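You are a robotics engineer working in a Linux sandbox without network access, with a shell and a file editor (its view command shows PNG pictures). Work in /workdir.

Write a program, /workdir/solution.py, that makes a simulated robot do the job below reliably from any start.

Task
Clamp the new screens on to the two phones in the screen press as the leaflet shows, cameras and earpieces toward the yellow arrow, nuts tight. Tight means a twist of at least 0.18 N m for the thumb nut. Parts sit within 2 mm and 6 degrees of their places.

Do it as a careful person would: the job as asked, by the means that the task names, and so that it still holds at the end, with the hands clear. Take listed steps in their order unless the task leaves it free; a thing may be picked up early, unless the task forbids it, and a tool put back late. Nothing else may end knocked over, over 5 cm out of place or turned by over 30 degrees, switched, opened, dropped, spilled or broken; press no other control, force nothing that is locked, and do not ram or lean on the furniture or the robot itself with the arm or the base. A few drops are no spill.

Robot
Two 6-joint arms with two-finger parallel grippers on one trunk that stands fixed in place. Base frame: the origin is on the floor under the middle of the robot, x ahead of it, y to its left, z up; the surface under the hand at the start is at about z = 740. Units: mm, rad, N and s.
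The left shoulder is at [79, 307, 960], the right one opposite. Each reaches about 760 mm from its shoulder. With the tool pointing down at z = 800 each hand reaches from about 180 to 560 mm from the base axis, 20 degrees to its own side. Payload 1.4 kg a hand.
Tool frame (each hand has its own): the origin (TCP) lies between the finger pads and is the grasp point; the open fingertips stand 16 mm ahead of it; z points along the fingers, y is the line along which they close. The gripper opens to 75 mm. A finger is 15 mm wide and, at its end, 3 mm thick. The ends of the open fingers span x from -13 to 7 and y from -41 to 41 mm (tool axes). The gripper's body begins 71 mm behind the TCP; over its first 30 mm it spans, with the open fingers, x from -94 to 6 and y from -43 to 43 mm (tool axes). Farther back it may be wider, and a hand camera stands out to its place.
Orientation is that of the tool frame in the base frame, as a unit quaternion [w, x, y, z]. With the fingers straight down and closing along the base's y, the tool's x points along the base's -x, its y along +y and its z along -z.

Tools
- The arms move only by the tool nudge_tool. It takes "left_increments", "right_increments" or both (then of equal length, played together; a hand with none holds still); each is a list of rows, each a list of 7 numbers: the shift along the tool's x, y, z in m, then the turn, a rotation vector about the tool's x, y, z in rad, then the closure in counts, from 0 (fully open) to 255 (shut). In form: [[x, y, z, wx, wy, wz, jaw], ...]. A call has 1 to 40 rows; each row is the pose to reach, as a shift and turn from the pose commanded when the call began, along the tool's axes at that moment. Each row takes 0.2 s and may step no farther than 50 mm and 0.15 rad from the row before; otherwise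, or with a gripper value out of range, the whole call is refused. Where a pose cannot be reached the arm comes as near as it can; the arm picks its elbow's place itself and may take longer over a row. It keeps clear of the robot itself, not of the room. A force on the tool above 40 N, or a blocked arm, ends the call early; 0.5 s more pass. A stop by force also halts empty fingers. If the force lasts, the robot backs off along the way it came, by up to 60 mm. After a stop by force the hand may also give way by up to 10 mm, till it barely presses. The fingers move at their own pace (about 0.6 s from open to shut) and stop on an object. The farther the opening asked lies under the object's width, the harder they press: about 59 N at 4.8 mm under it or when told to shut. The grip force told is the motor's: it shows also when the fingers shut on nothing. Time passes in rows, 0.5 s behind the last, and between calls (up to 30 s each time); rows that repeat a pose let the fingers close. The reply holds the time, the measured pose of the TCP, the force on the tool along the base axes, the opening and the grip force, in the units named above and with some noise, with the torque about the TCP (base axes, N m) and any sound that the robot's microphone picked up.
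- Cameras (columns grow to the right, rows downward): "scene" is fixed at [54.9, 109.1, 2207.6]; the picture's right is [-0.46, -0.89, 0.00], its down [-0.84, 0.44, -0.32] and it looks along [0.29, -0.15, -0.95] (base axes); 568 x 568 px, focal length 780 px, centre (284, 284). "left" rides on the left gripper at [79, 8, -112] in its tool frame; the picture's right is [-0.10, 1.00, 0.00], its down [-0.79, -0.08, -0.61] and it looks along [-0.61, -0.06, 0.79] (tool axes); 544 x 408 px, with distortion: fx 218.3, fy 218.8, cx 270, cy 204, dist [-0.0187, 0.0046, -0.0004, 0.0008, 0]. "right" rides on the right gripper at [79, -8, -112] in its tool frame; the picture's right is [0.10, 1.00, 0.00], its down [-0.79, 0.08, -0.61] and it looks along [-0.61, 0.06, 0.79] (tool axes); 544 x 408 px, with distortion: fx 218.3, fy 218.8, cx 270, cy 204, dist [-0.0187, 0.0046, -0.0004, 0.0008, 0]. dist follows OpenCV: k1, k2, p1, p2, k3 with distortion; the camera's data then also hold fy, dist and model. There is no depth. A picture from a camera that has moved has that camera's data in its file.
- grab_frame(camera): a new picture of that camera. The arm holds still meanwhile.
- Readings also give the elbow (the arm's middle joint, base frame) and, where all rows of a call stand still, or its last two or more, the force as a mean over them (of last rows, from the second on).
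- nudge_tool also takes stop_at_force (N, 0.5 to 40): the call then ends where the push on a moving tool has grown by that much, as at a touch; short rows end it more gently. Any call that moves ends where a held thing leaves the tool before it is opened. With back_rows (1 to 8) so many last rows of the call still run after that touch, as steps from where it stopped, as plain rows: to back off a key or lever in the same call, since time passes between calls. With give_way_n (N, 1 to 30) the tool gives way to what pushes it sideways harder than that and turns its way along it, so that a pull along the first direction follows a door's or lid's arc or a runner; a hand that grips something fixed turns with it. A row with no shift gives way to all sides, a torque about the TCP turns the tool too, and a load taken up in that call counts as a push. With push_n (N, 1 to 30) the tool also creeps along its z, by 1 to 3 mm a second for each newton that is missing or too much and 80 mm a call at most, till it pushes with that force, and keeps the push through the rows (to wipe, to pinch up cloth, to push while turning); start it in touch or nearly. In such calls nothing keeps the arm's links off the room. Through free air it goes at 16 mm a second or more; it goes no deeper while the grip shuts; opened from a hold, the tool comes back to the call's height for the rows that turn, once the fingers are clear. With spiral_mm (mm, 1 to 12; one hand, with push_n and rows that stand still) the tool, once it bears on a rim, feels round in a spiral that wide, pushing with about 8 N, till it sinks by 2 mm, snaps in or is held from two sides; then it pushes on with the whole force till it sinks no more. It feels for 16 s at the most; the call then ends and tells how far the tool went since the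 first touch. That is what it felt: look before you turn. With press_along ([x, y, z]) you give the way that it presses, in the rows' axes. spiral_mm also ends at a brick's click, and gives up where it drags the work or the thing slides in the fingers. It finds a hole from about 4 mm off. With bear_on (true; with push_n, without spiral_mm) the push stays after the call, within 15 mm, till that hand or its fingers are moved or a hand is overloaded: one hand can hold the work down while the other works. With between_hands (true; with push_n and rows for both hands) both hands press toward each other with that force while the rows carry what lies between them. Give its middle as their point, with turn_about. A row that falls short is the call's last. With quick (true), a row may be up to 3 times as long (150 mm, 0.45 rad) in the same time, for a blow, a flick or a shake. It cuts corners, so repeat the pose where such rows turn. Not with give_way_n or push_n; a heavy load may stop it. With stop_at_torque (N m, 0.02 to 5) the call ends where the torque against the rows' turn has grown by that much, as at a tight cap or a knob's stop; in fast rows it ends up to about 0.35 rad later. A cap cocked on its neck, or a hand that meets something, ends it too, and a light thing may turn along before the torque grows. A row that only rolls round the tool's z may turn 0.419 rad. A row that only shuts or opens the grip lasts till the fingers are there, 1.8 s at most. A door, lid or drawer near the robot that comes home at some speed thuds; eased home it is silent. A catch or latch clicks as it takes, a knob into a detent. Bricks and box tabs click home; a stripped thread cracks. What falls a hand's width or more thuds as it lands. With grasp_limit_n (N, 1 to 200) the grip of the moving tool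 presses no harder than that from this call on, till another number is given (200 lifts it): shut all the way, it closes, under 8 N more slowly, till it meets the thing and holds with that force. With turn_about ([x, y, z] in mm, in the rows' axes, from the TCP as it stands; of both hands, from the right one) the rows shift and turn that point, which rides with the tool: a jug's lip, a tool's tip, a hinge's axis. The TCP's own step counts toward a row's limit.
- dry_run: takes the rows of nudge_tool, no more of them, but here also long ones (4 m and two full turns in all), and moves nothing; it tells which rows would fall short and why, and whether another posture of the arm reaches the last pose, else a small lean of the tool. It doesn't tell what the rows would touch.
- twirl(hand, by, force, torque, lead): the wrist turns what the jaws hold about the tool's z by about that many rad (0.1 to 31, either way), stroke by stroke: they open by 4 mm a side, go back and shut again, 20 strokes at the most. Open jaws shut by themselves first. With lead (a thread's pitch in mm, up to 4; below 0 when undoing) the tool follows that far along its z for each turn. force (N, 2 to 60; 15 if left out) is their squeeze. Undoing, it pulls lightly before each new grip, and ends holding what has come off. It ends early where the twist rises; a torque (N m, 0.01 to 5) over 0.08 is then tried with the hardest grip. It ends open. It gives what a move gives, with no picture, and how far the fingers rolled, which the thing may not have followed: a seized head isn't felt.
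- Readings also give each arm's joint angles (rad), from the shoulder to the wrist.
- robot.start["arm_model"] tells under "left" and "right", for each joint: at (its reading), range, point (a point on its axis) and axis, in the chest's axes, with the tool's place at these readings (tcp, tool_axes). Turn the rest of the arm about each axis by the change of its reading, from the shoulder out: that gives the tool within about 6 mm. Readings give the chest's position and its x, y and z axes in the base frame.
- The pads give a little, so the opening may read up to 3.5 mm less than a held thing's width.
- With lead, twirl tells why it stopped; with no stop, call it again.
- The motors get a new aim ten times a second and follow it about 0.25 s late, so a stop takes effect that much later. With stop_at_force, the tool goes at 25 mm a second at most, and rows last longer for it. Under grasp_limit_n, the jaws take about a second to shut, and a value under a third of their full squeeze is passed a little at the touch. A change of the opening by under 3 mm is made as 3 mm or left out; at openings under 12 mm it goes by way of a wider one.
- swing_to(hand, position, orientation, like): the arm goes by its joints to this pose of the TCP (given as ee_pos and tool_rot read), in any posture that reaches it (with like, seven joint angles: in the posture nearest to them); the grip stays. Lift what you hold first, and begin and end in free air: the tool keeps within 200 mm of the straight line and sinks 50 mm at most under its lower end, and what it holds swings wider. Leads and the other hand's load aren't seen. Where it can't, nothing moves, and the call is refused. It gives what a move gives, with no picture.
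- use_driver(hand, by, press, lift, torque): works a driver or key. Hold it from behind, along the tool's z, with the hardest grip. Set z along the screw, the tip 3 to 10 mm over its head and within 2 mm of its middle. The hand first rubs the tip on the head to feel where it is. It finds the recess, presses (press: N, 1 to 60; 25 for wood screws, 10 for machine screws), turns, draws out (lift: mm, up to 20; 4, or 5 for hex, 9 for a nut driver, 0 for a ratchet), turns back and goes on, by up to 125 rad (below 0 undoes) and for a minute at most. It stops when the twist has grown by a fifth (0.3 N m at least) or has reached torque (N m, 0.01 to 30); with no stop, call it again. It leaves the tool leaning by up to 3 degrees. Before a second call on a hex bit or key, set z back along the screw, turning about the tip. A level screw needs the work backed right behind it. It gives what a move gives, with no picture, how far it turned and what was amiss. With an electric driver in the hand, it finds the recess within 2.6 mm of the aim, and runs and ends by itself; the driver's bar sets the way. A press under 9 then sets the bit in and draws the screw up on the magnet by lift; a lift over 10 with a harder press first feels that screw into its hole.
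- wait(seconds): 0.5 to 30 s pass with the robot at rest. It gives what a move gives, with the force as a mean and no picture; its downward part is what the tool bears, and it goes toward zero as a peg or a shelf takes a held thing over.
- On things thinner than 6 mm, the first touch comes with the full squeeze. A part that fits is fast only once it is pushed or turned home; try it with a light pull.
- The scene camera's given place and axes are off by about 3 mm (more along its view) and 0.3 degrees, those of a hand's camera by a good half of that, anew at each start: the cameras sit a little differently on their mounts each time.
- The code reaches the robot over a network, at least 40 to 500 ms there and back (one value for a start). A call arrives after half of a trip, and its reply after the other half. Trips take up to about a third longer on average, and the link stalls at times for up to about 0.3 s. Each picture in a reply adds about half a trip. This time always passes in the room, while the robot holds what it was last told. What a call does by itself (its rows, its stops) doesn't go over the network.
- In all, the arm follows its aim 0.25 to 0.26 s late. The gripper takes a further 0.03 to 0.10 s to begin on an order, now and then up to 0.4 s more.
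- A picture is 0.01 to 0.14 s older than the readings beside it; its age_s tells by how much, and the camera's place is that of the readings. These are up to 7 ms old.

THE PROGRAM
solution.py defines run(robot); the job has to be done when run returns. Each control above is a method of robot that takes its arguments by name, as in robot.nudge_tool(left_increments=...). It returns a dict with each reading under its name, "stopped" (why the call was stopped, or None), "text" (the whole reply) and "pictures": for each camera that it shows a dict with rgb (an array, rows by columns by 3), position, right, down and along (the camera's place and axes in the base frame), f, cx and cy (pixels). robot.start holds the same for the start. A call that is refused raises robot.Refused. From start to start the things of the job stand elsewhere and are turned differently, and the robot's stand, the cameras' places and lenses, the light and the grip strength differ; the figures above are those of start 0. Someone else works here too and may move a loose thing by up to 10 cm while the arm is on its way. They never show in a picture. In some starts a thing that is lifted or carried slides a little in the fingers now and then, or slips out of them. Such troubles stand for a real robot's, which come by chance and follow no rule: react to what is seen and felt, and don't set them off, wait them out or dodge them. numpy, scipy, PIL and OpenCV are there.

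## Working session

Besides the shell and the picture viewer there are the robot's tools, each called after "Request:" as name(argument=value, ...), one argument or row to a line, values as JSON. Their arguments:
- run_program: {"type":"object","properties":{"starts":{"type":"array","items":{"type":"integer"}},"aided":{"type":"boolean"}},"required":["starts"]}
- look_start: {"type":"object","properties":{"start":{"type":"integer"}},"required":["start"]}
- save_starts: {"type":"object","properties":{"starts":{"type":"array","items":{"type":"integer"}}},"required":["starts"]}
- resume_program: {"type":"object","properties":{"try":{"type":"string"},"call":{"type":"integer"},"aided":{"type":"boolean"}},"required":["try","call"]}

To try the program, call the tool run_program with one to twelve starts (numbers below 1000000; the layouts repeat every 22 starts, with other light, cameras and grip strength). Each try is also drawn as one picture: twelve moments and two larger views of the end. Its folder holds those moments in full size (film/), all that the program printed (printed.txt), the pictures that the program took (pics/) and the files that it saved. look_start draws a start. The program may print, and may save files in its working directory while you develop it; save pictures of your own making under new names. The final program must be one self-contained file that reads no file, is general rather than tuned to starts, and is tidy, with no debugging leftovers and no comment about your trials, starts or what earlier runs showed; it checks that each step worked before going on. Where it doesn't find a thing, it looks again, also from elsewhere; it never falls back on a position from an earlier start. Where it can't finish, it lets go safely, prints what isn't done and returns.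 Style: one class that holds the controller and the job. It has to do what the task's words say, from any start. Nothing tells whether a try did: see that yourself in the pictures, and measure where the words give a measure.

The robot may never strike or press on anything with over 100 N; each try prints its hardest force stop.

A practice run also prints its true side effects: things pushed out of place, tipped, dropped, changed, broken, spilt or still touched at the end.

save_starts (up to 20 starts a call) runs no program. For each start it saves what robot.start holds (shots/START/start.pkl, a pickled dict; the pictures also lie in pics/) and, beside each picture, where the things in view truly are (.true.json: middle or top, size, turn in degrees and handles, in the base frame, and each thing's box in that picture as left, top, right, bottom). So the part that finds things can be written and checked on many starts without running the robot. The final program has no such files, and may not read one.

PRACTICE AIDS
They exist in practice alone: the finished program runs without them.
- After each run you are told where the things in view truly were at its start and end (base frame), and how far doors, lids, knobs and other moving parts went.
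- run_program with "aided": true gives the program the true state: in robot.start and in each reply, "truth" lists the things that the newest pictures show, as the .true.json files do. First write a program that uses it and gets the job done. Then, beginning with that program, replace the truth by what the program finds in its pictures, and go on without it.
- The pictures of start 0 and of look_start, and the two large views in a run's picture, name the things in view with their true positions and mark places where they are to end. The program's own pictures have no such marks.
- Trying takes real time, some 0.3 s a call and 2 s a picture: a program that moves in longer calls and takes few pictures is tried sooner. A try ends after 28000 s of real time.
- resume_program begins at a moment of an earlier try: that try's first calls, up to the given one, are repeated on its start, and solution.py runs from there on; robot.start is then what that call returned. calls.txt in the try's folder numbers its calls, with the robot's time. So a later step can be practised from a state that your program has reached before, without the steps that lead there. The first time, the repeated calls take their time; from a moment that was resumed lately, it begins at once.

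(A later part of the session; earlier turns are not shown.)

Request:
run_program(
  starts=[167,168,169,170,171,172,173,174,175,176,177,178],
)

```text
start 167: the program ran to its end; ended at 1774 s after 683 calls; force stops 0; side effects: none; picture: runs/061_start167/film.png
truly, at the start (base frame, mm): screen press middle [409.0, -101.0, 774.0], turned -99.0 degrees; blue phone mould middle [471.0, 93.0, 753.0], turned -101.0 degrees; screenless blue phone middle [394.0, 226.0, 757.0], turned -103.0 degrees; black phone screen middle [543.0, 193.0, 755.0], turned -103.0 degrees; pressure pad middle [270.0, 74.0, 746.0], turned -93.0 degrees; pressure bar middle [222.0, -87.0, 747.0], turned -7.0 degrees; red phone mould middle [508.0, -288.0, 753.0], turned -102.0 degrees; screenless red phone middle [364.0, -383.0, 757.0], turned -108.0 degrees; white phone screen middle [508.0, -430.0, 755.0], turned -108.0 degrees; pressure pad middle [233.0, -246.0, 746.0], turned 89.0 degrees; pressure bar middle [273.0, -79.0, 747.0], turned -8.0 degrees; thumb nut middle [610.0, 11.0, 750.0], turned -42.0 degrees; thumb nut middle [527.0, -216.0, 750.0], turned -89.0 degrees; thumb nut middle [549.0, -134.0, 750.0], turned -67.0 degrees; thumb nut middle [605.0, -76.0, 750.0], turned 73.0 degrees; beige parts mat middle [436.0, -406.0, 748.0], turned -108.0 degrees
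truly, at the end (base frame, mm): screen press middle [409.0, -101.0, 774.0], turned -99.0 degrees; blue phone mould middle [416.0, -55.0, 767.0], turned -99.0 degrees; screenless blue phone middle [416.0, -55.0, 768.0], turned -99.0 degrees; black phone screen middle [416.0, -54.0, 772.0], turned -99.0 degrees; pressure pad middle [416.0, -54.0, 777.0], turned -99.0 degrees; pressure bar middle [401.0, -146.0, 785.0], turned -99.0 degrees; red phone mould middle [401.0, -146.0, 767.0], turned -99.0 degrees; screenless red phone middle [402.0, -147.0, 768.0], turned -99.0 degrees; white phone screen middle [401.0, -147.0, 772.0], turned -99.0 degrees; pressure pad middle [402.0, -146.0, 777.0], turned 81.0 degrees; pressure bar middle [416.0, -55.0, 785.0], turned -99.0 degrees; thumb nut middle [337.0, -43.0, 798.0], turned -49.0 degrees; thumb nut middle [323.0, -134.0, 798.0], turned 153.0 degrees; thumb nut middle [481.0, -159.0, 798.0], turned -52.0 degrees; thumb nut middle [495.0, -68.0, 798.0], turned -3.0 degrees; green cable box middle [357.0, 364.0, 754.0], turned -101.0 degrees
Both screens are clamped on, and all four nuts are tight.

start 168: the program ran to its end; ended at 1889 s after 743 calls; force stops 0; side effects: none; picture: runs/061_start168/film.png
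truly, at the start (base frame, mm): screen press middle [484.0, -128.0, 761.0], turned -101.0 degrees; blue phone mould middle [574.0, 43.0, 741.0], turned -111.0 degrees; screenless blue phone middle [486.0, 191.0, 744.0], turned -98.0 degrees; black phone screen middle [637.0, 169.0, 742.0], turned -98.0 degrees; pressure pad middle [365.0, 85.0, 734.0], turned -72.0 degrees; pressure bar middle [297.0, -122.0, 735.0], turned 173.0 degrees; red phone mould middle [527.0, -290.0, 741.0], turned -92.0 degrees; screenless red phone middle [311.0, -401.0, 744.0], turned -94.0 degrees; white phone screen middle [463.0, -411.0, 742.0], turned -94.0 degrees; pressure pad middle [301.0, -293.0, 734.0], turned -92.0 degrees; pressure bar middle [347.0, -106.0, 735.0], turned -5.0 degrees; thumb nut middle [674.0, -56.0, 738.0], turned -102.0 degrees; thumb nut middle [650.0, -113.0, 738.0], turned -116.0 degrees; thumb nut middle [629.0, -189.0, 738.0], turned -117.0 degrees; thumb nut middle [587.0, -438.0, 738.0], turned -16.0 degrees; beige parts mat middle [387.0, -406.0, 736.0], turned -94.0 degrees
truly, at the end (base frame, mm): screen press middle [484.0, -128.0, 761.0], turned -101.0 degrees; blue phone mould middle [492.0, -83.0, 755.0], turned -101.0 degrees; screenless blue phone middle [492.0, -83.0, 755.0], turned -101.0 degrees; black phone screen middle [492.0, -83.0, 760.0], turned -101.0 degrees; pressure pad middle [492.0, -83.0, 764.0], turned -101.0 degrees; pressure bar middle [475.0, -173.0, 773.0], turned 79.0 degrees; red phone mould middle [475.0, -173.0, 755.0], turned -101.0 degrees; screenless red phone middle [475.0, -174.0, 755.0], turned -101.0 degrees; white phone screen middle [475.0, -173.0, 760.0], turned -101.0 degrees; pressure pad middle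 [475.0, -173.0, 764.0], turned -101.0 degrees; pressure bar middle [492.0, -83.0, 773.0], turned -101.0 degrees; thumb nut middle [414.0, -68.0, 786.0], turned -110.0 degrees; thumb nut middle [571.0, -98.0, 786.0], turned 145.0 degrees; thumb nut middle [554.0, -188.0, 786.0], turned 144.0 degrees; thumb nut middle [397.0, -158.0, 786.0], turned -35.0 degrees; beige parts mat middle [387.0, -406.0, 736.0], turned -94.0 degrees
truly, parts that move: return box right front ear turns from 90 (shut) to 0 (open) degrees: 0 at the start, 0 to 0 on the way, 0 at the end
Trying again: the fingers missed the black screen.
Both screens are clamped on, and all four nuts are tight.

start 169: the program ran to its end; ended at 1924 s after 751 calls; force stops 0; side effects: none; picture: runs/061_start169/film.png
truly, at the start (base frame, mm): screen press middle [475.0, -49.0, 777.0], turned -90.0 degrees; blue phone mould middle [521.0, 110.0, 756.0], turned -93.0 degrees; screenless blue phone middle [382.0, 277.0, 760.0], turned -110.0 degrees; black phone screen middle [525.0, 224.0, 758.0], turned -110.0 degrees; pressure pad middle [330.0, 119.0, 749.0], turned -95.0 degrees; pressure bar middle [275.0, -40.0, 750.0], turned -2.0 degrees; red phone mould middle [527.0, -216.0, 756.0], turned -88.0 degrees; screenless red phone middle [320.0, -332.0, 760.0], turned -89.0 degrees; white phone screen middle [472.0, -330.0, 758.0], turned -89.0 degrees; pressure pad middle [324.0, -199.0, 749.0], turned -101.0 degrees; pressure bar middle [333.0, -35.0, 750.0], turned -1.0 degrees; thumb nut middle [655.0, 42.0, 753.0], turned -87.0 degrees; thumb nut middle [719.0, 137.0, 753.0], turned 91.0 degrees; thumb nut middle [633.0, -14.0, 753.0], turned 169.0 degrees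; thumb nut middle [599.0, -313.0, 753.0], turned -168.0 degrees; brown parts mat middle [454.0, 251.0, 751.0], turned -110.0 degrees
truly, at the end (base frame, mm): screen press middle [445.0, -91.0, 777.0], turned -113.0 degrees; blue phone mould middle [462.0, -48.0, 770.0], turned -113.0 degrees; screenless blue phone middle [462.0, -48.0, 771.0], turned -113.0 degrees; black phone screen middle [463.0, -49.0, 775.0], turned -113.0 degrees; pressure pad middle [462.0, -48.0, 780.0], turned -113.0 degrees; pressure bar middle [426.0, -133.0, 788.0], turned -114.0 degrees; red phone mould middle [426.0, -133.0, 770.0], turned -114.0 degrees; screenless red phone middle [426.0, -133.0, 771.0], turned -114.0 degrees; white phone screen middle [426.0, -133.0, 775.0], turned -114.0 degrees; pressure pad middle [426.0, -133.0, 780.0], turned -114.0 degrees; pressure bar middle [462.0, -49.0, 788.0], turned -113.0 degrees; thumb nut middle [537.0, -80.0, 807.0], turned -89.0 degrees; thumb nut middle [420.0, 45.0, 753.0], turned 5.0 degrees; thumb nut middle [146.0, -91.0, 54.0], turned -11.0 degrees; green cable box middle [379.0, 412.0, 757.0], turned -96.0 degrees; beige parts mat middle [396.0, -331.0, 751.0], turned -89.0 degrees
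truly, parts that move: return box right front ear turns from 90 (shut) to 0 (open) degrees: 0 at the start, 0 to 0 on the way, 0 at the end
Trying again: the nut is not where it was.
Trying again: there is no room for the fingers beside the nut.
Trying again: the nut is not where it was.
Trying again: the nut is not where it was.
Trying again: the nut has fallen where neither hand can get at it.
Trying again: the nut has fallen where neither hand can get at it.
Trying again: the nut is not where it was.
Trying again: the left hand did not settle.
Giving up: the left hand did not settle.
Not in place: nut
Nuts that are not tight: 4

start 170: the program ran to its end; ended at 637 s after 251 calls; force stops 0; side effects: none; picture: runs/061_start170/film.png
truly, at the start (base frame, mm): screen press middle [421.0, 45.0, 773.0], turned -85.0 degrees; blue phone mould middle [440.0, 221.0, 752.0], turned -82.0 degrees; screenless blue phone middle [307.0, 327.0, 756.0], turned -90.0 degrees; black phone screen middle [459.0, 327.0, 754.0], turned -90.0 degrees; pressure pad middle [266.0, 196.0, 745.0], turned -100.0 degrees; pressure bar middle [224.0, 14.0, 747.0], turned -4.0 degrees; red phone mould middle [521.0, -332.0, 752.0], turned -94.0 degrees; screenless red phone middle [323.0, -233.0, 756.0], turned -86.0 degrees; white phone screen middle [475.0, -222.0, 754.0], turned -86.0 degrees; pressure pad middle [298.0, -139.0, 745.0], turned -88.0 degrees; pressure bar middle [282.0, 34.0, 747.0], turned 4.0 degrees; thumb nut middle [566.0, 129.0, 750.0], turned -45.0 degrees; thumb nut middle [462.0, -139.0, 750.0], turned -165.0 degrees; thumb nut middle [601.0, -22.0, 750.0], turned -90.0 degrees; thumb nut middle [593.0, -77.0, 750.0], turned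 -159.0 degrees; beige parts mat middle [399.0, -228.0, 747.0], turned -86.0 degrees
truly, at the end (base frame, mm): screen press middle [421.0, 45.0, 773.0], turned -85.0 degrees; blue phone mould middle [416.0, 90.0, 766.0], turned -85.0 degrees; screenless blue phone middle [416.0, 90.0, 767.0], turned -85.0 degrees; black phone screen middle [416.0, 90.0, 771.0], turned -84.0 degrees; pressure pad middle [266.0, 196.0, 745.0], turned -100.0 degrees; pressure bar middle [224.0, 14.0, 747.0], turned -4.0 degrees; red phone mould middle [425.0, -1.0, 766.0], turned -85.0 degrees; screenless red phone middle [425.0, -1.0, 767.0], turned -85.0 degrees; white phone screen middle [475.0, -222.0, 754.0], turned -86.0 degrees; pressure pad middle [298.0, -139.0, 745.0], turned -88.0 degrees; pressure bar middle [282.0, 34.0, 747.0], turned 4.0 degrees; thumb nut middle [566.0, 129.0, 750.0], turned -45.0 degrees; thumb nut middle [462.0, -139.0, 750.0], turned -165.0 degrees; thumb nut middle [601.0, -22.0, 750.0], turned -90.0 degrees; thumb nut middle [593.0, -77.0, 750.0], turned -159.0 degrees; green cable box middle [271.0, 485.0, 754.0], turned -89.0 degrees
Trying again: stopped in row 13 (left hand): the held thing left the tool; the commanded pose is now the measured one.
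Trying again: the fingers missed the black screen.
Trying again: the fingers missed the black screen.
Trying again: the fingers missed the black screen.
Trying again: the black screen is not where it was.
Trying again: the fingers missed the black screen.
Trying again: the fingers missed the black screen.
Trying again: the fingers missed the black screen.
Trying again: the black screen is not where it was.
Trying again: the black screen is not where it was.
Trying again: the black screen is not where it was.
Trying again: the black screen is not where it was.
Giving up: the black screen is not where it was.
Not in place: pad, pad, white screen, black screen, bar, bar, nut, nut, nut, nut
Nuts that are not tight: 4

start 171: the program ran to its end; ended at 2121 s after 905 calls; force stops 0; side effects: none; picture: runs/061_start171/film.png
truly, at the start (base frame, mm): screen press middle [508.0, -99.0, 772.0], turned -96.0 degrees; blue phone mould middle [537.0, 44.0, 751.0], turned -95.0 degrees; screenless blue phone middle [411.0, 183.0, 755.0], turned -92.0 degrees; black phone screen middle [563.0, 178.0, 753.0], turned -92.0 degrees; pressure pad middle [355.0, 75.0, 744.0], turned 87.0 degrees; pressure bar middle [308.0, -87.0, 746.0], turned -9.0 degrees; red phone mould middle [541.0, -266.0, 751.0], turned -102.0 degrees; screenless red phone middle [402.0, -380.0, 755.0], turned -100.0 degrees; white phone screen middle [552.0, -405.0, 753.0], turned -100.0 degrees; pressure pad middle [355.0, -266.0, 744.0], turned -90.0 degrees; pressure bar middle [360.0, -88.0, 746.0], turned -6.0 degrees; thumb nut middle [637.0, -196.0, 749.0], turned 104.0 degrees; thumb nut middle [684.0, 7.0, 749.0], turned -67.0 degrees; thumb nut middle [674.0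, 91.0, 749.0], turned 157.0 degrees; thumb nut middle [662.0, -309.0, 749.0], turned 87.0 degrees; return box right front ear middle [424.0, 461.0, 742.0], turned to 0.0 degrees (shut 90.0, open 0.0)
truly, at the end (base frame, mm): screen press middle [508.0, -99.0, 772.0], turned -96.0 degrees; blue phone mould middle [512.0, -53.0, 765.0], turned -96.0 degrees; screenless blue phone middle [511.0, -53.0, 766.0], turned -96.0 degrees; black phone screen middle [512.0, -53.0, 771.0], turned -96.0 degrees; pressure pad middle [511.0, -53.0, 775.0], turned 84.0 degrees; pressure bar middle [503.0, -145.0, 784.0], turned -96.0 degrees; red phone mould middle [502.0, -145.0, 765.0], turned -96.0 degrees; screenless red phone middle [502.0, -145.0, 766.0], turned -96.0 degrees; white phone screen middle [503.0, -145.0, 771.0], turned -96.0 degrees; pressure pad middle [503.0, -145.0, 775.0], turned -96.0 degrees; pressure bar middle [512.0, -53.0, 784.0], turned -96.0 degrees; thumb nut middle [583.0, -153.0, 797.0], turned 8.0 degrees; thumb nut middle [592.0, -61.0, 797.0], turned -103.0 degrees; thumb nut middle [433.0, -45.0, 797.0], turned 18.0 degrees; thumb nut middle [423.0, -137.0, 797.0], turned 81.0 degrees; return box right front ear middle [424.0, 461.0, 742.0], turned to 0.0 degrees (shut 90.0, open 0.0)
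truly, parts that move: return box right front ear turns from 90 (shut) to 0 (open) degrees: 0 at the start, 0 to 0 on the way, 0 at the end
Both screens are clamped on, and all four nuts are tight.

start 172: the program ran to its end; ended at 1733 s after 694 calls; force stops 0; side effects: none; picture: runs/061_start172/film.png
truly, at the start (base frame, mm): screen press middle [433.0, -213.0, 767.0], turned -100.0 degrees; blue phone mould middle [507.0, -56.0, 746.0], turned -99.0 degrees; screenless blue phone middle [449.0, 67.0, 750.0], turned -102.0 degrees; black phone screen middle [598.0, 36.0, 748.0], turned -102.0 degrees; pressure pad middle [333.0, -24.0, 739.0], turned -111.0 degrees; pressure bar middle [239.0, -182.0, 741.0], turned -14.0 degrees; red phone mould middle [417.0, -378.0, 746.0], turned -107.0 degrees; screenless red phone middle [289.0, -491.0, 750.0], turned -112.0 degrees; white phone screen middle [430.0, -549.0, 748.0], turned -112.0 degrees; pressure pad middle [229.0, -344.0, 739.0], turned -99.0 degrees; pressure bar middle [294.0, -179.0, 741.0], turned -14.0 degrees; thumb nut middle [586.0, -291.0, 744.0], turned -103.0 degrees; thumb nut middle [554.0, -383.0, 744.0], turned 158.0 degrees; thumb nut middle [590.0, -188.0, 744.0], turned 16.0 degrees; thumb nut middle [593.0, -243.0, 744.0], turned -100.0 degrees; beige parts mat middle [359.0, -520.0, 741.0], turned -112.0 degrees
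truly, at the end (base frame, mm): screen press middle [432.0, -213.0, 767.0], turned -100.0 degrees; blue phone mould middle [440.0, -167.0, 760.0], turned -100.0 degrees; screenless blue phone middle [440.0, -167.0, 761.0], turned -100.0 degrees; black phone screen middle [441.0, -168.0, 765.0], turned -100.0 degrees; pressure pad middle [440.0, -167.0, 770.0], turned -100.0 degrees; pressure bar middle [424.0, -258.0, 779.0], turned -101.0 degrees; red phone mould middle [424.0, -258.0, 760.0], turned -101.0 degrees; screenless red phone middle [424.0, -258.0, 761.0], turned -101.0 degrees; white phone screen middle [424.0, -258.0, 765.0], turned -101.0 degrees; pressure pad middle [424.0, -258.0, 770.0], turned -100.0 degrees; pressure bar middle [440.0, -167.0, 779.0], turned -100.0 degrees; thumb nut middle [503.0, -272.0, 792.0], turned -75.0 degrees; thumb nut middle [345.0, -243.0, 792.0], turned -92.0 degrees; thumb nut middle [520.0, -182.0, 791.0], turned -93.0 degrees; thumb nut middle [362.0, -153.0, 792.0], turned -93.0 degrees; beige parts mat middle [359.0, -520.0, 741.0], turned -112.0 degrees
truly, parts that move: return box inner wall turns from 90 (shut) to 0 (open) degrees: 0 at the start, 0 to 0 on the way, 0 at the end; return box right side turns from 90 (shut) to 0 (open) degrees: 0 at the start, 0 to 0 on the way, 0 at the end
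Both screens are clamped on, and all four nuts are tight.

start 173: the program ran to its end; ended at 2198 s after 780 calls; force stops 0; side effects: none; picture: runs/061_start173/film.png
truly, at the start (base frame, mm): screen press middle [457.0, -84.0, 765.0], turned -93.0 degrees; blue phone mould middle [520.0, 76.0, 744.0], turned -94.0 degrees; screenless blue phone middle [379.0, 243.0, 748.0], turned -109.0 degrees; black phone screen middle [522.0, 193.0, 746.0], turned -109.0 degrees; pressure pad middle [347.0, 99.0, 737.0], turned -101.0 degrees; pressure bar middle [274.0, -46.0, 739.0], turned -3.0 degrees; red phone mould middle [480.0, -240.0, 744.0], turned -101.0 degrees; screenless red phone middle [378.0, -353.0, 748.0], turned -106.0 degrees; white phone screen middle [523.0, -396.0, 746.0], turned -106.0 degrees; pressure pad middle [278.0, -216.0, 737.0], turned -91.0 degrees; pressure bar middle [323.0, -65.0, 739.0], turned -6.0 degrees; thumb nut middle [663.0, 181.0, 742.0], turned 149.0 degrees; thumb nut middle [650.0, -17.0, 742.0], turned 61.0 degrees; thumb nut middle [593.0, -133.0, 742.0], turned -75.0 degrees; thumb nut middle [613.0, -216.0, 742.0], turned 178.0 degrees; brown parts mat middle [451.0, 218.0, 739.0], turned -109.0 degrees
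truly, at the end (base frame, mm): screen press middle [457.0, -85.0, 765.0], turned -93.0 degrees; blue phone mould middle [459.0, -38.0, 758.0], turned -93.0 degrees; screenless blue phone middle [459.0, -39.0, 759.0], turned -93.0 degrees; black phone screen middle [459.0, -38.0, 763.0], turned -93.0 degrees; pressure pad middle [459.0, -38.0, 768.0], turned -93.0 degrees; pressure bar middle [458.0, -39.0, 776.0], turned -93.0 degrees; red phone mould middle [454.0, -131.0, 758.0], turned -93.0 degrees; screenless red phone middle [454.0, -131.0, 759.0], turned -93.0 degrees; white phone screen middle [454.0, -131.0, 763.0], turned -93.0 degrees; pressure pad middle [455.0, -130.0, 768.0], turned -93.0 degrees; pressure bar middle [454.0, -131.0, 776.0], turned -93.0 degrees; thumb nut middle [379.0, -35.0, 789.0], turned 131.0 degrees; thumb nut middle [539.0, -42.0, 789.0], turned 24.0 degrees; thumb nut middle [534.0, -134.0, 789.0], turned 179.0 degrees; thumb nut middle [375.0, -127.0, 789.0], turned 162.0 degrees; return box right front ear middle [386.0, 480.0, 735.0], turned to 0.0 degrees (shut 90.0, open 0.0)
truly, parts that move: return box right front ear turns from 90 (shut) to 0 (open) degrees: 0 at the start, 0 to 0 on the way, 0 at the end
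Both screens are clamped on, and all four nuts are tight.

start 174: the program ran to its end; ended at 2554 s after 1135 calls; force stops 0; side effects: none; picture: runs/061_start174/film.png
truly, at the start (base frame, mm): screen press middle [451.0, -39.0, 766.0], turned -80.0 degrees; blue phone mould middle [470.0, 140.0, 745.0], turned -87.0 degrees; screenless blue phone middle [273.0, 226.0, 749.0], turned -81.0 degrees; black phone screen middle [423.0, 250.0, 747.0], turned -81.0 degrees; pressure pad middle [285.0, 79.0, 738.0], turned 93.0 degrees; pressure bar middle [251.0, -89.0, 740.0], turned 16.0 degrees; red phone mould middle [538.0, -170.0, 745.0], turned -79.0 degrees; screenless red phone middle [388.0, -385.0, 749.0], turned -66.0 degrees; white phone screen middle [527.0, -323.0, 747.0], turned -66.0 degrees; pressure pad middle [332.0, -224.0, 738.0], turned -77.0 degrees; pressure bar middle [311.0, -64.0, 740.0], turned 10.0 degrees; thumb nut middle [599.0, 130.0, 743.0], turned -78.0 degrees; thumb nut middle [577.0, 14.0, 743.0], turned -179.0 degrees; thumb nut middle [595.0, -47.0, 743.0], turned -79.0 degrees; thumb nut middle [636.0, -87.0, 743.0], turned 12.0 degrees; brown parts mat middle [348.0, 238.0, 740.0], turned -81.0 degrees
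truly, at the end (base frame, mm): screen press middle [451.0, -39.0, 766.0], turned -80.0 degrees; blue phone mould middle [443.0, 6.0, 759.0], turned -80.0 degrees; screenless blue phone middle [443.0, 6.0, 760.0], turned -80.0 degrees; black phone screen middle [443.0, 6.0, 765.0], turned -80.0 degrees; pressure pad middle [443.0, 6.0, 769.0], turned 100.0 degrees; pressure bar middle [459.0, -85.0, 778.0], turned -80.0 degrees; red phone mould middle [459.0, -85.0, 759.0], turned -80.0 degrees; screenless red phone middle [459.0, -85.0, 760.0], turned -80.0 degrees; white phone screen middle [459.0, -85.0, 765.0], turned -80.0 degrees; pressure pad middle [459.0, -85.0, 769.0], turned -80.0 degrees; pressure bar middle [443.0, 7.0, 778.0], turned 100.0 degrees; thumb nut middle [365.0, -7.0, 791.0], turned -87.0 degrees; thumb nut middle [522.0, 20.0, 791.0], turned -10.0 degrees; thumb nut middle [538.0, -71.0, 791.0], turned -176.0 degrees; thumb nut middle [381.0, -98.0, 791.0], turned -32.0 degrees; green cable box middle [256.0, 384.0, 747.0], turned -83.0 degrees
truly, parts that move: return box right side turns from 90 (shut) to 0 (open) degrees: 0 at the start, 0 to 0 on the way, 0 at the end
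Trying again: stopped in row 8 (left hand): the held thing left the tool; the commanded pose is now the measured one.
Trying again: the nut does not go in.
Both screens are clamped on, and all four nuts are tight.

start 175: the program ran to its end; ended at 2172 s after 841 calls; force stops 0; side effects: none; picture: runs/061_start175/film.png
truly, at the start (base frame, mm): screen press middle [500.0, -105.0, 780.0], turned -96.0 degrees; blue phone mould middle [549.0, 57.0, 759.0], turned -96.0 degrees; screenless blue phone middle [452.0, 217.0, 763.0], turned -101.0 degrees; black phone screen middle [601.0, 188.0, 761.0], turned -101.0 degrees; pressure pad middle [363.0, 91.0, 752.0], turned -117.0 degrees; pressure bar middle [296.0, -91.0, 753.0], turned -3.0 degrees; red phone mould middle [503.0, -277.0, 759.0], turned -99.0 degrees; screenless red phone middle [421.0, -395.0, 763.0], turned -92.0 degrees; white phone screen middle [573.0, -400.0, 761.0], turned -92.0 degrees; pressure pad middle [316.0, -250.0, 752.0], turned -102.0 degrees; pressure bar middle [350.0, -95.0, 753.0], turned -9.0 degrees; thumb nut middle [665.0, -40.0, 756.0], turned -81.0 degrees; thumb nut middle [650.0, -130.0, 756.0], turned -76.0 degrees; thumb nut middle [678.0, 46.0, 756.0], turned -114.0 degrees; thumb nut middle [659.0, -258.0, 756.0], turned 163.0 degrees; green cable box middle [431.0, 356.0, 760.0], turned -99.0 degrees
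truly, at the end (base frame, mm): screen press middle [500.0, -105.0, 780.0], turned -96.0 degrees; blue phone mould middle [505.0, -59.0, 773.0], turned -96.0 degrees; screenless blue phone middle [505.0, -60.0, 774.0], turned -96.0 degrees; black phone screen middle [505.0, -59.0, 778.0], turned -96.0 degrees; pressure pad middle [504.0, -59.0, 783.0], turned -96.0 degrees; pressure bar middle [495.0, -150.0, 791.0], turned -96.0 degrees; red phone mould middle [495.0, -150.0, 773.0], turned -97.0 degrees; screenless red phone middle [495.0, -150.0, 774.0], turned -97.0 degrees; white phone screen middle [495.0, -150.0, 778.0], turned -97.0 degrees; pressure pad middle [495.0, -151.0, 783.0], turned -97.0 degrees; pressure bar middle [505.0, -59.0, 791.0], turned -96.0 degrees; thumb nut middle [585.0, -68.0, 804.0], turned -135.0 degrees; thumb nut middle [574.0, -160.0, 804.0], turned -136.0 degrees; thumb nut middle [426.0, -50.0, 804.0], turned -146.0 degrees; thumb nut middle [415.0, -142.0, 804.0], turned 134.0 degrees; green cable box middle [431.0, 356.0, 760.0], turned -99.0 degrees
truly, parts that move: return box right front ear turns from 90 (shut) to 0 (open) degrees: 0 at the start, 0 to 0 on the way, 0 at the end
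Trying again: the blue mould is not where it was.
Trying again: stopped in row 20 (right hand): the held thing left the tool; the commanded pose is now the measured one.
Both screens are clamped on, and all four nuts are tight.

start 176: the program ran to its end; ended at 1975 s after 796 calls; force stops 0; side effects: none; picture: runs/061_start176/film.png
truly, at the start (base frame, mm): screen press middle [492.0, -148.0, 767.0], turned -97.0 degrees; blue phone mould middle [515.0, 20.0, 746.0], turned -92.0 degrees; screenless blue phone middle [349.0, 159.0, 750.0], turned -87.0 degrees; black phone screen middle [501.0, 168.0, 748.0], turned -87.0 degrees; pressure pad middle [340.0, 21.0, 739.0], turned -85.0 degrees; pressure bar middle [278.0, -133.0, 741.0], turned 0.0 degrees; red phone mould middle [524.0, -315.0, 746.0], turned -98.0 degrees; screenless red phone middle [429.0, -431.0, 750.0], turned -102.0 degrees; white phone screen middle [578.0, -463.0, 748.0], turned -102.0 degrees; pressure pad middle [341.0, -296.0, 739.0], turned -81.0 degrees; pressure bar middle [333.0, -136.0, 741.0], turned -3.0 degrees; thumb nut middle [665.0, 45.0, 744.0], turned -115.0 degrees; thumb nut middle [646.0, -8.0, 744.0], turned -46.0 degrees; thumb nut middle [664.0, -205.0, 744.0], turned 51.0 degrees; thumb nut middle [657.0, -312.0, 744.0], turned 178.0 degrees; brown parts mat middle [425.0, 164.0, 741.0], turned -87.0 degrees
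truly, at the end (base frame, mm): screen press middle [492.0, -148.0, 767.0], turned -97.0 degrees; blue phone mould middle [496.0, -103.0, 760.0], turned -97.0 degrees; screenless blue phone middle [496.0, -103.0, 761.0], turned -97.0 degrees; black phone screen middle [496.0, -103.0, 766.0], turned -97.0 degrees; pressure pad middle [496.0, -103.0, 770.0], turned -97.0 degrees; pressure bar middle [486.0, -194.0, 779.0], turned -97.0 degrees; red phone mould middle [486.0, -194.0, 760.0], turned -97.0 degrees; screenless red phone middle [486.0, -194.0, 761.0], turned -97.0 degrees; white phone screen middle [486.0, -194.0, 766.0], turned -97.0 degrees; pressure pad middle [486.0, -194.0, 770.0], turned -97.0 degrees; pressure bar middle [496.0, -103.0, 779.0], turned -97.0 degrees; thumb nut middle [418.0, -93.0, 792.0], turned -136.0 degrees; thumb nut middle [577.0, -112.0, 792.0], turned -110.0 degrees; thumb nut middle [566.0, -203.0, 792.0], turned -34.0 degrees; thumb nut middle [407.0, -185.0, 792.0], turned 142.0 degrees; return box right front ear middle [368.0, 414.0, 737.0], turned to 0.0 degrees (shut 90.0, open 0.0)
truly, parts that move: return box right front ear turns from 90 (shut) to 0 (open) degrees: 0 at the start, 0 to 0 on the way, 0 at the end
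Both screens are clamped on, and all four nuts are tight.

start 177: the program ran to its end; ended at 2007 s after 715 calls; force stops 0; side effects: none; picture: runs/061_start177/film.png
truly, at the start (base frame, mm): screen press middle [402.0, -222.0, 761.0], turned -108.0 degrees; blue phone mould middle [486.0, -87.0, 741.0], turned -103.0 degrees; screenless blue phone middle [365.0, 64.0, 744.0], turned -109.0 degrees; black phone screen middle [509.0, 14.0, 742.0], turned -109.0 degrees; pressure pad middle [320.0, -35.0, 734.0], turned 78.0 degrees; pressure bar middle [199.0, -189.0, 735.0], turned -14.0 degrees; red phone mould middle [381.0, -387.0, 741.0], turned -105.0 degrees; screenless red phone middle [183.0, -513.0, 744.0], turned -93.0 degrees; white phone screen middle [335.0, -520.0, 742.0], turned -93.0 degrees; pressure pad middle [212.0, -352.0, 734.0], turned 71.0 degrees; pressure bar middle [263.0, -197.0, 735.0], turned -15.0 degrees; thumb nut middle [563.0, -258.0, 738.0], turned -25.0 degrees; thumb nut middle [601.0, -141.0, 738.0], turned 163.0 degrees; thumb nut middle [615.0, -438.0, 738.0], turned 153.0 degrees; thumb nut middle [521.0, -473.0, 738.0], turned -90.0 degrees; brown parts mat middle [437.0, 39.0, 736.0], turned -109.0 degrees
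truly, at the end (base frame, mm): screen press middle [402.0, -222.0, 761.0], turned -108.0 degrees; blue phone mould middle [416.0, -179.0, 755.0], turned -108.0 degrees; screenless blue phone middle [416.0, -179.0, 755.0], turned -108.0 degrees; black phone screen middle [416.0, -179.0, 760.0], turned -108.0 degrees; pressure pad middle [416.0, -179.0, 764.0], turned 72.0 degrees; pressure bar middle [388.0, -266.0, 773.0], turned -108.0 degrees; red phone mould middle [388.0, -266.0, 755.0], turned -108.0 degrees; screenless red phone middle [388.0, -266.0, 755.0], turned -108.0 degrees; white phone screen middle [388.0, -266.0, 760.0], turned -108.0 degrees; pressure pad middle [388.0, -266.0, 764.0], turned 73.0 degrees; pressure bar middle [416.0, -178.0, 773.0], turned -108.0 degrees; thumb nut middle [492.0, -203.0, 786.0], turned 140.0 degrees; thumb nut middle [340.0, -154.0, 786.0], turned 147.0 degrees; thumb nut middle [464.0, -290.0, 786.0], turned 73.0 degrees; thumb nut middle [312.0, -242.0, 786.0], turned 161.0 degrees; beige parts mat middle [259.0, -516.0, 736.0], turned -93.0 degrees
truly, parts that move: return box inner wall turns from 90 (shut) to 0 (open) degrees: 0 at the start, 0 to 0 on the way, 0 at the end
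Trying again: the bar is not where it was.
Both screens are clamped on, and all four nuts are tight.

start 178: the program ran to its end; ended at 2001 s after 711 calls; force stops 0; side effects: none; picture: runs/061_start178/film.png
truly, at the start (base frame, mm): screen press middle [411.0, -141.0, 772.0], turned -94.0 degrees; blue phone mould middle [449.0, 20.0, 751.0], turned -94.0 degrees; screenless blue phone middle [284.0, 141.0, 755.0], turned -84.0 degrees; black phone screen middle [435.0, 158.0, 753.0], turned -84.0 degrees; pressure pad middle [274.0, 29.0, 744.0], turned -93.0 degrees; pressure bar middle [206.0, -111.0, 746.0], turned -7.0 degrees; red phone mould middle [436.0, -286.0, 751.0], turned -91.0 degrees; screenless red phone middle [301.0, -415.0, 755.0], turned -96.0 degrees; white phone screen middle [452.0, -431.0, 753.0], turned -96.0 degrees; pressure pad middle [263.0, -320.0, 744.0], turned -93.0 degrees; pressure bar middle [266.0, -136.0, 746.0], turned -3.0 degrees; thumb nut middle [558.0, -65.0, 749.0], turned -65.0 degrees; thumb nut middle [564.0, -147.0, 749.0], turned -59.0 degrees; thumb nut middle [645.0, 123.0, 749.0], turned 75.0 degrees; thumb nut middle [549.0, -222.0, 749.0], turned -84.0 degrees; green cable box middle [312.0, 324.0, 753.0], turned -95.0 degrees
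truly, at the end (base frame, mm): screen press middle [411.0, -141.0, 772.0], turned -94.0 degrees; blue phone mould middle [414.0, -96.0, 765.0], turned -94.0 degrees; screenless blue phone middle [414.0, -96.0, 766.0], turned -95.0 degrees; black phone screen middle [414.0, -96.0, 770.0], turned -94.0 degrees; pressure pad middle [414.0, -95.0, 775.0], turned -94.0 degrees; pressure bar middle [414.0, -96.0, 784.0], turned -94.0 degrees; red phone mould middle [407.0, -187.0, 765.0], turned -94.0 degrees; screenless red phone middle [407.0, -187.0, 766.0], turned -94.0 degrees; white phone screen middle [407.0, -187.0, 770.0], turned -95.0 degrees; pressure pad middle [407.0, -187.0, 775.0], turned -94.0 degrees; pressure bar middle [407.0, -187.0, 783.0], turned -94.0 degrees; thumb nut middle [494.0, -101.0, 796.0], turned -138.0 degrees; thumb nut middle [328.0, -181.0, 797.0], turned 7.0 degrees; thumb nut middle [335.0, -89.0, 797.0], turned -49.0 degrees; thumb nut middle [488.0, -193.0, 796.0], turned 109.0 degrees; return box right front ear middle [297.0, 424.0, 742.0], turned to 0.0 degrees (shut 90.0, open 0.0)
truly, parts that move: return box right front ear turns from 90 (shut) to 0 (open) degrees: 0 at the start, 0 to 0 on the way, 0 at the end
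Both screens are clamped on, and all four nuts are tight.
```

```bash
cd /workdir && ls runs/061_start169 runs/061_start170 && cat mk.sh && cat exp/sheet.py && ls exp src
```

```text
runs/061_start169:
calls.txt
film
film.png
pics
printed.txt
solution.py

runs/061_start170:
calls.txt
film
film.png
pics
printed.txt
solution.py
#!/bin/bash
# mk.sh script [run call] : dev build, optionally with an embedded checkpoint
cd /workdir; cat src/[a-f]_*.py exp/dev.py exp/$1.py > solution.py
[ -n "$2" ] && python3 -c "
import base64,zlib
print('STATE = ($3,', base64.b64encode(zlib.compress(open('runs/$2/ck$3.pkl','rb').read())), ')')" >> solution.py
python3 -c "import solution"
import sys,cv2,numpy as np,glob
run=sys.argv[1]; ims=[]
for n in sys.argv[2:]:
    f=glob.glob(f'runs/{run}/pics/{int(n):03d}_*.png')[0]
    im=cv2.imread(f)[:290,70:470].copy(); cv2.putText(im,n,(4,18),0,.6,(0,255,255),2); ims.append(im)
while len(ims)%4: ims.append(ims[0]*0)
cv2.imwrite('v/a.png',np.vstack([np.hstack(ims[i:i+4]) for i in range(0,len(ims),4)]))
exp:
b1.py
b2.py
base.py
body.py
body2.py
c1.py
c2.py
c3.py
c4.py
c5.py
c6.py
c7.py
cal.py
ck.py
crop.py
dev.py
dg.py
ds.py
dsn.py
dv.py
e1.py
e2.py
e3.py
ed.py
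fake.py
fl.py
fp.py
fp2.py
fp3.py
g1.py
k1.py
k2.py
k3.py
k4.py
mcache.py
mfeat.py
mkck.py
mkend.py
mrun.py
msee.py
mshow.py
nutcov.py
ov.py
p1.py
p2.py
p3.py
plans.py
q1.py
q2.py
q3.py
r1.py
r10.py
r11.py
r12.py
r2.py
r3.py
r4.py
r5.py
r6.py
r7.py
r8.py
r9.py
replay.py
riser.py
riser2.py
s1.py
s2.py
sheet.py
sheet2.py
srch.py
t1.py
t2.py
txt.py
vis0.py
w1.py
w2.py
w3.py
w4.py
w5.py
x1.py
x10.py
x11.py
x12.py
x13.py
x2.py
x3.py
x4.py
x5.py
x6.py
x7.py
x8.py
x9.py
z.py
z1.py
z2.py
z3.py
z4.py
z5.py

src:
a_head.py
b_map.py
c_see.py
d_move.py
e_job.py
f_nut.py
```

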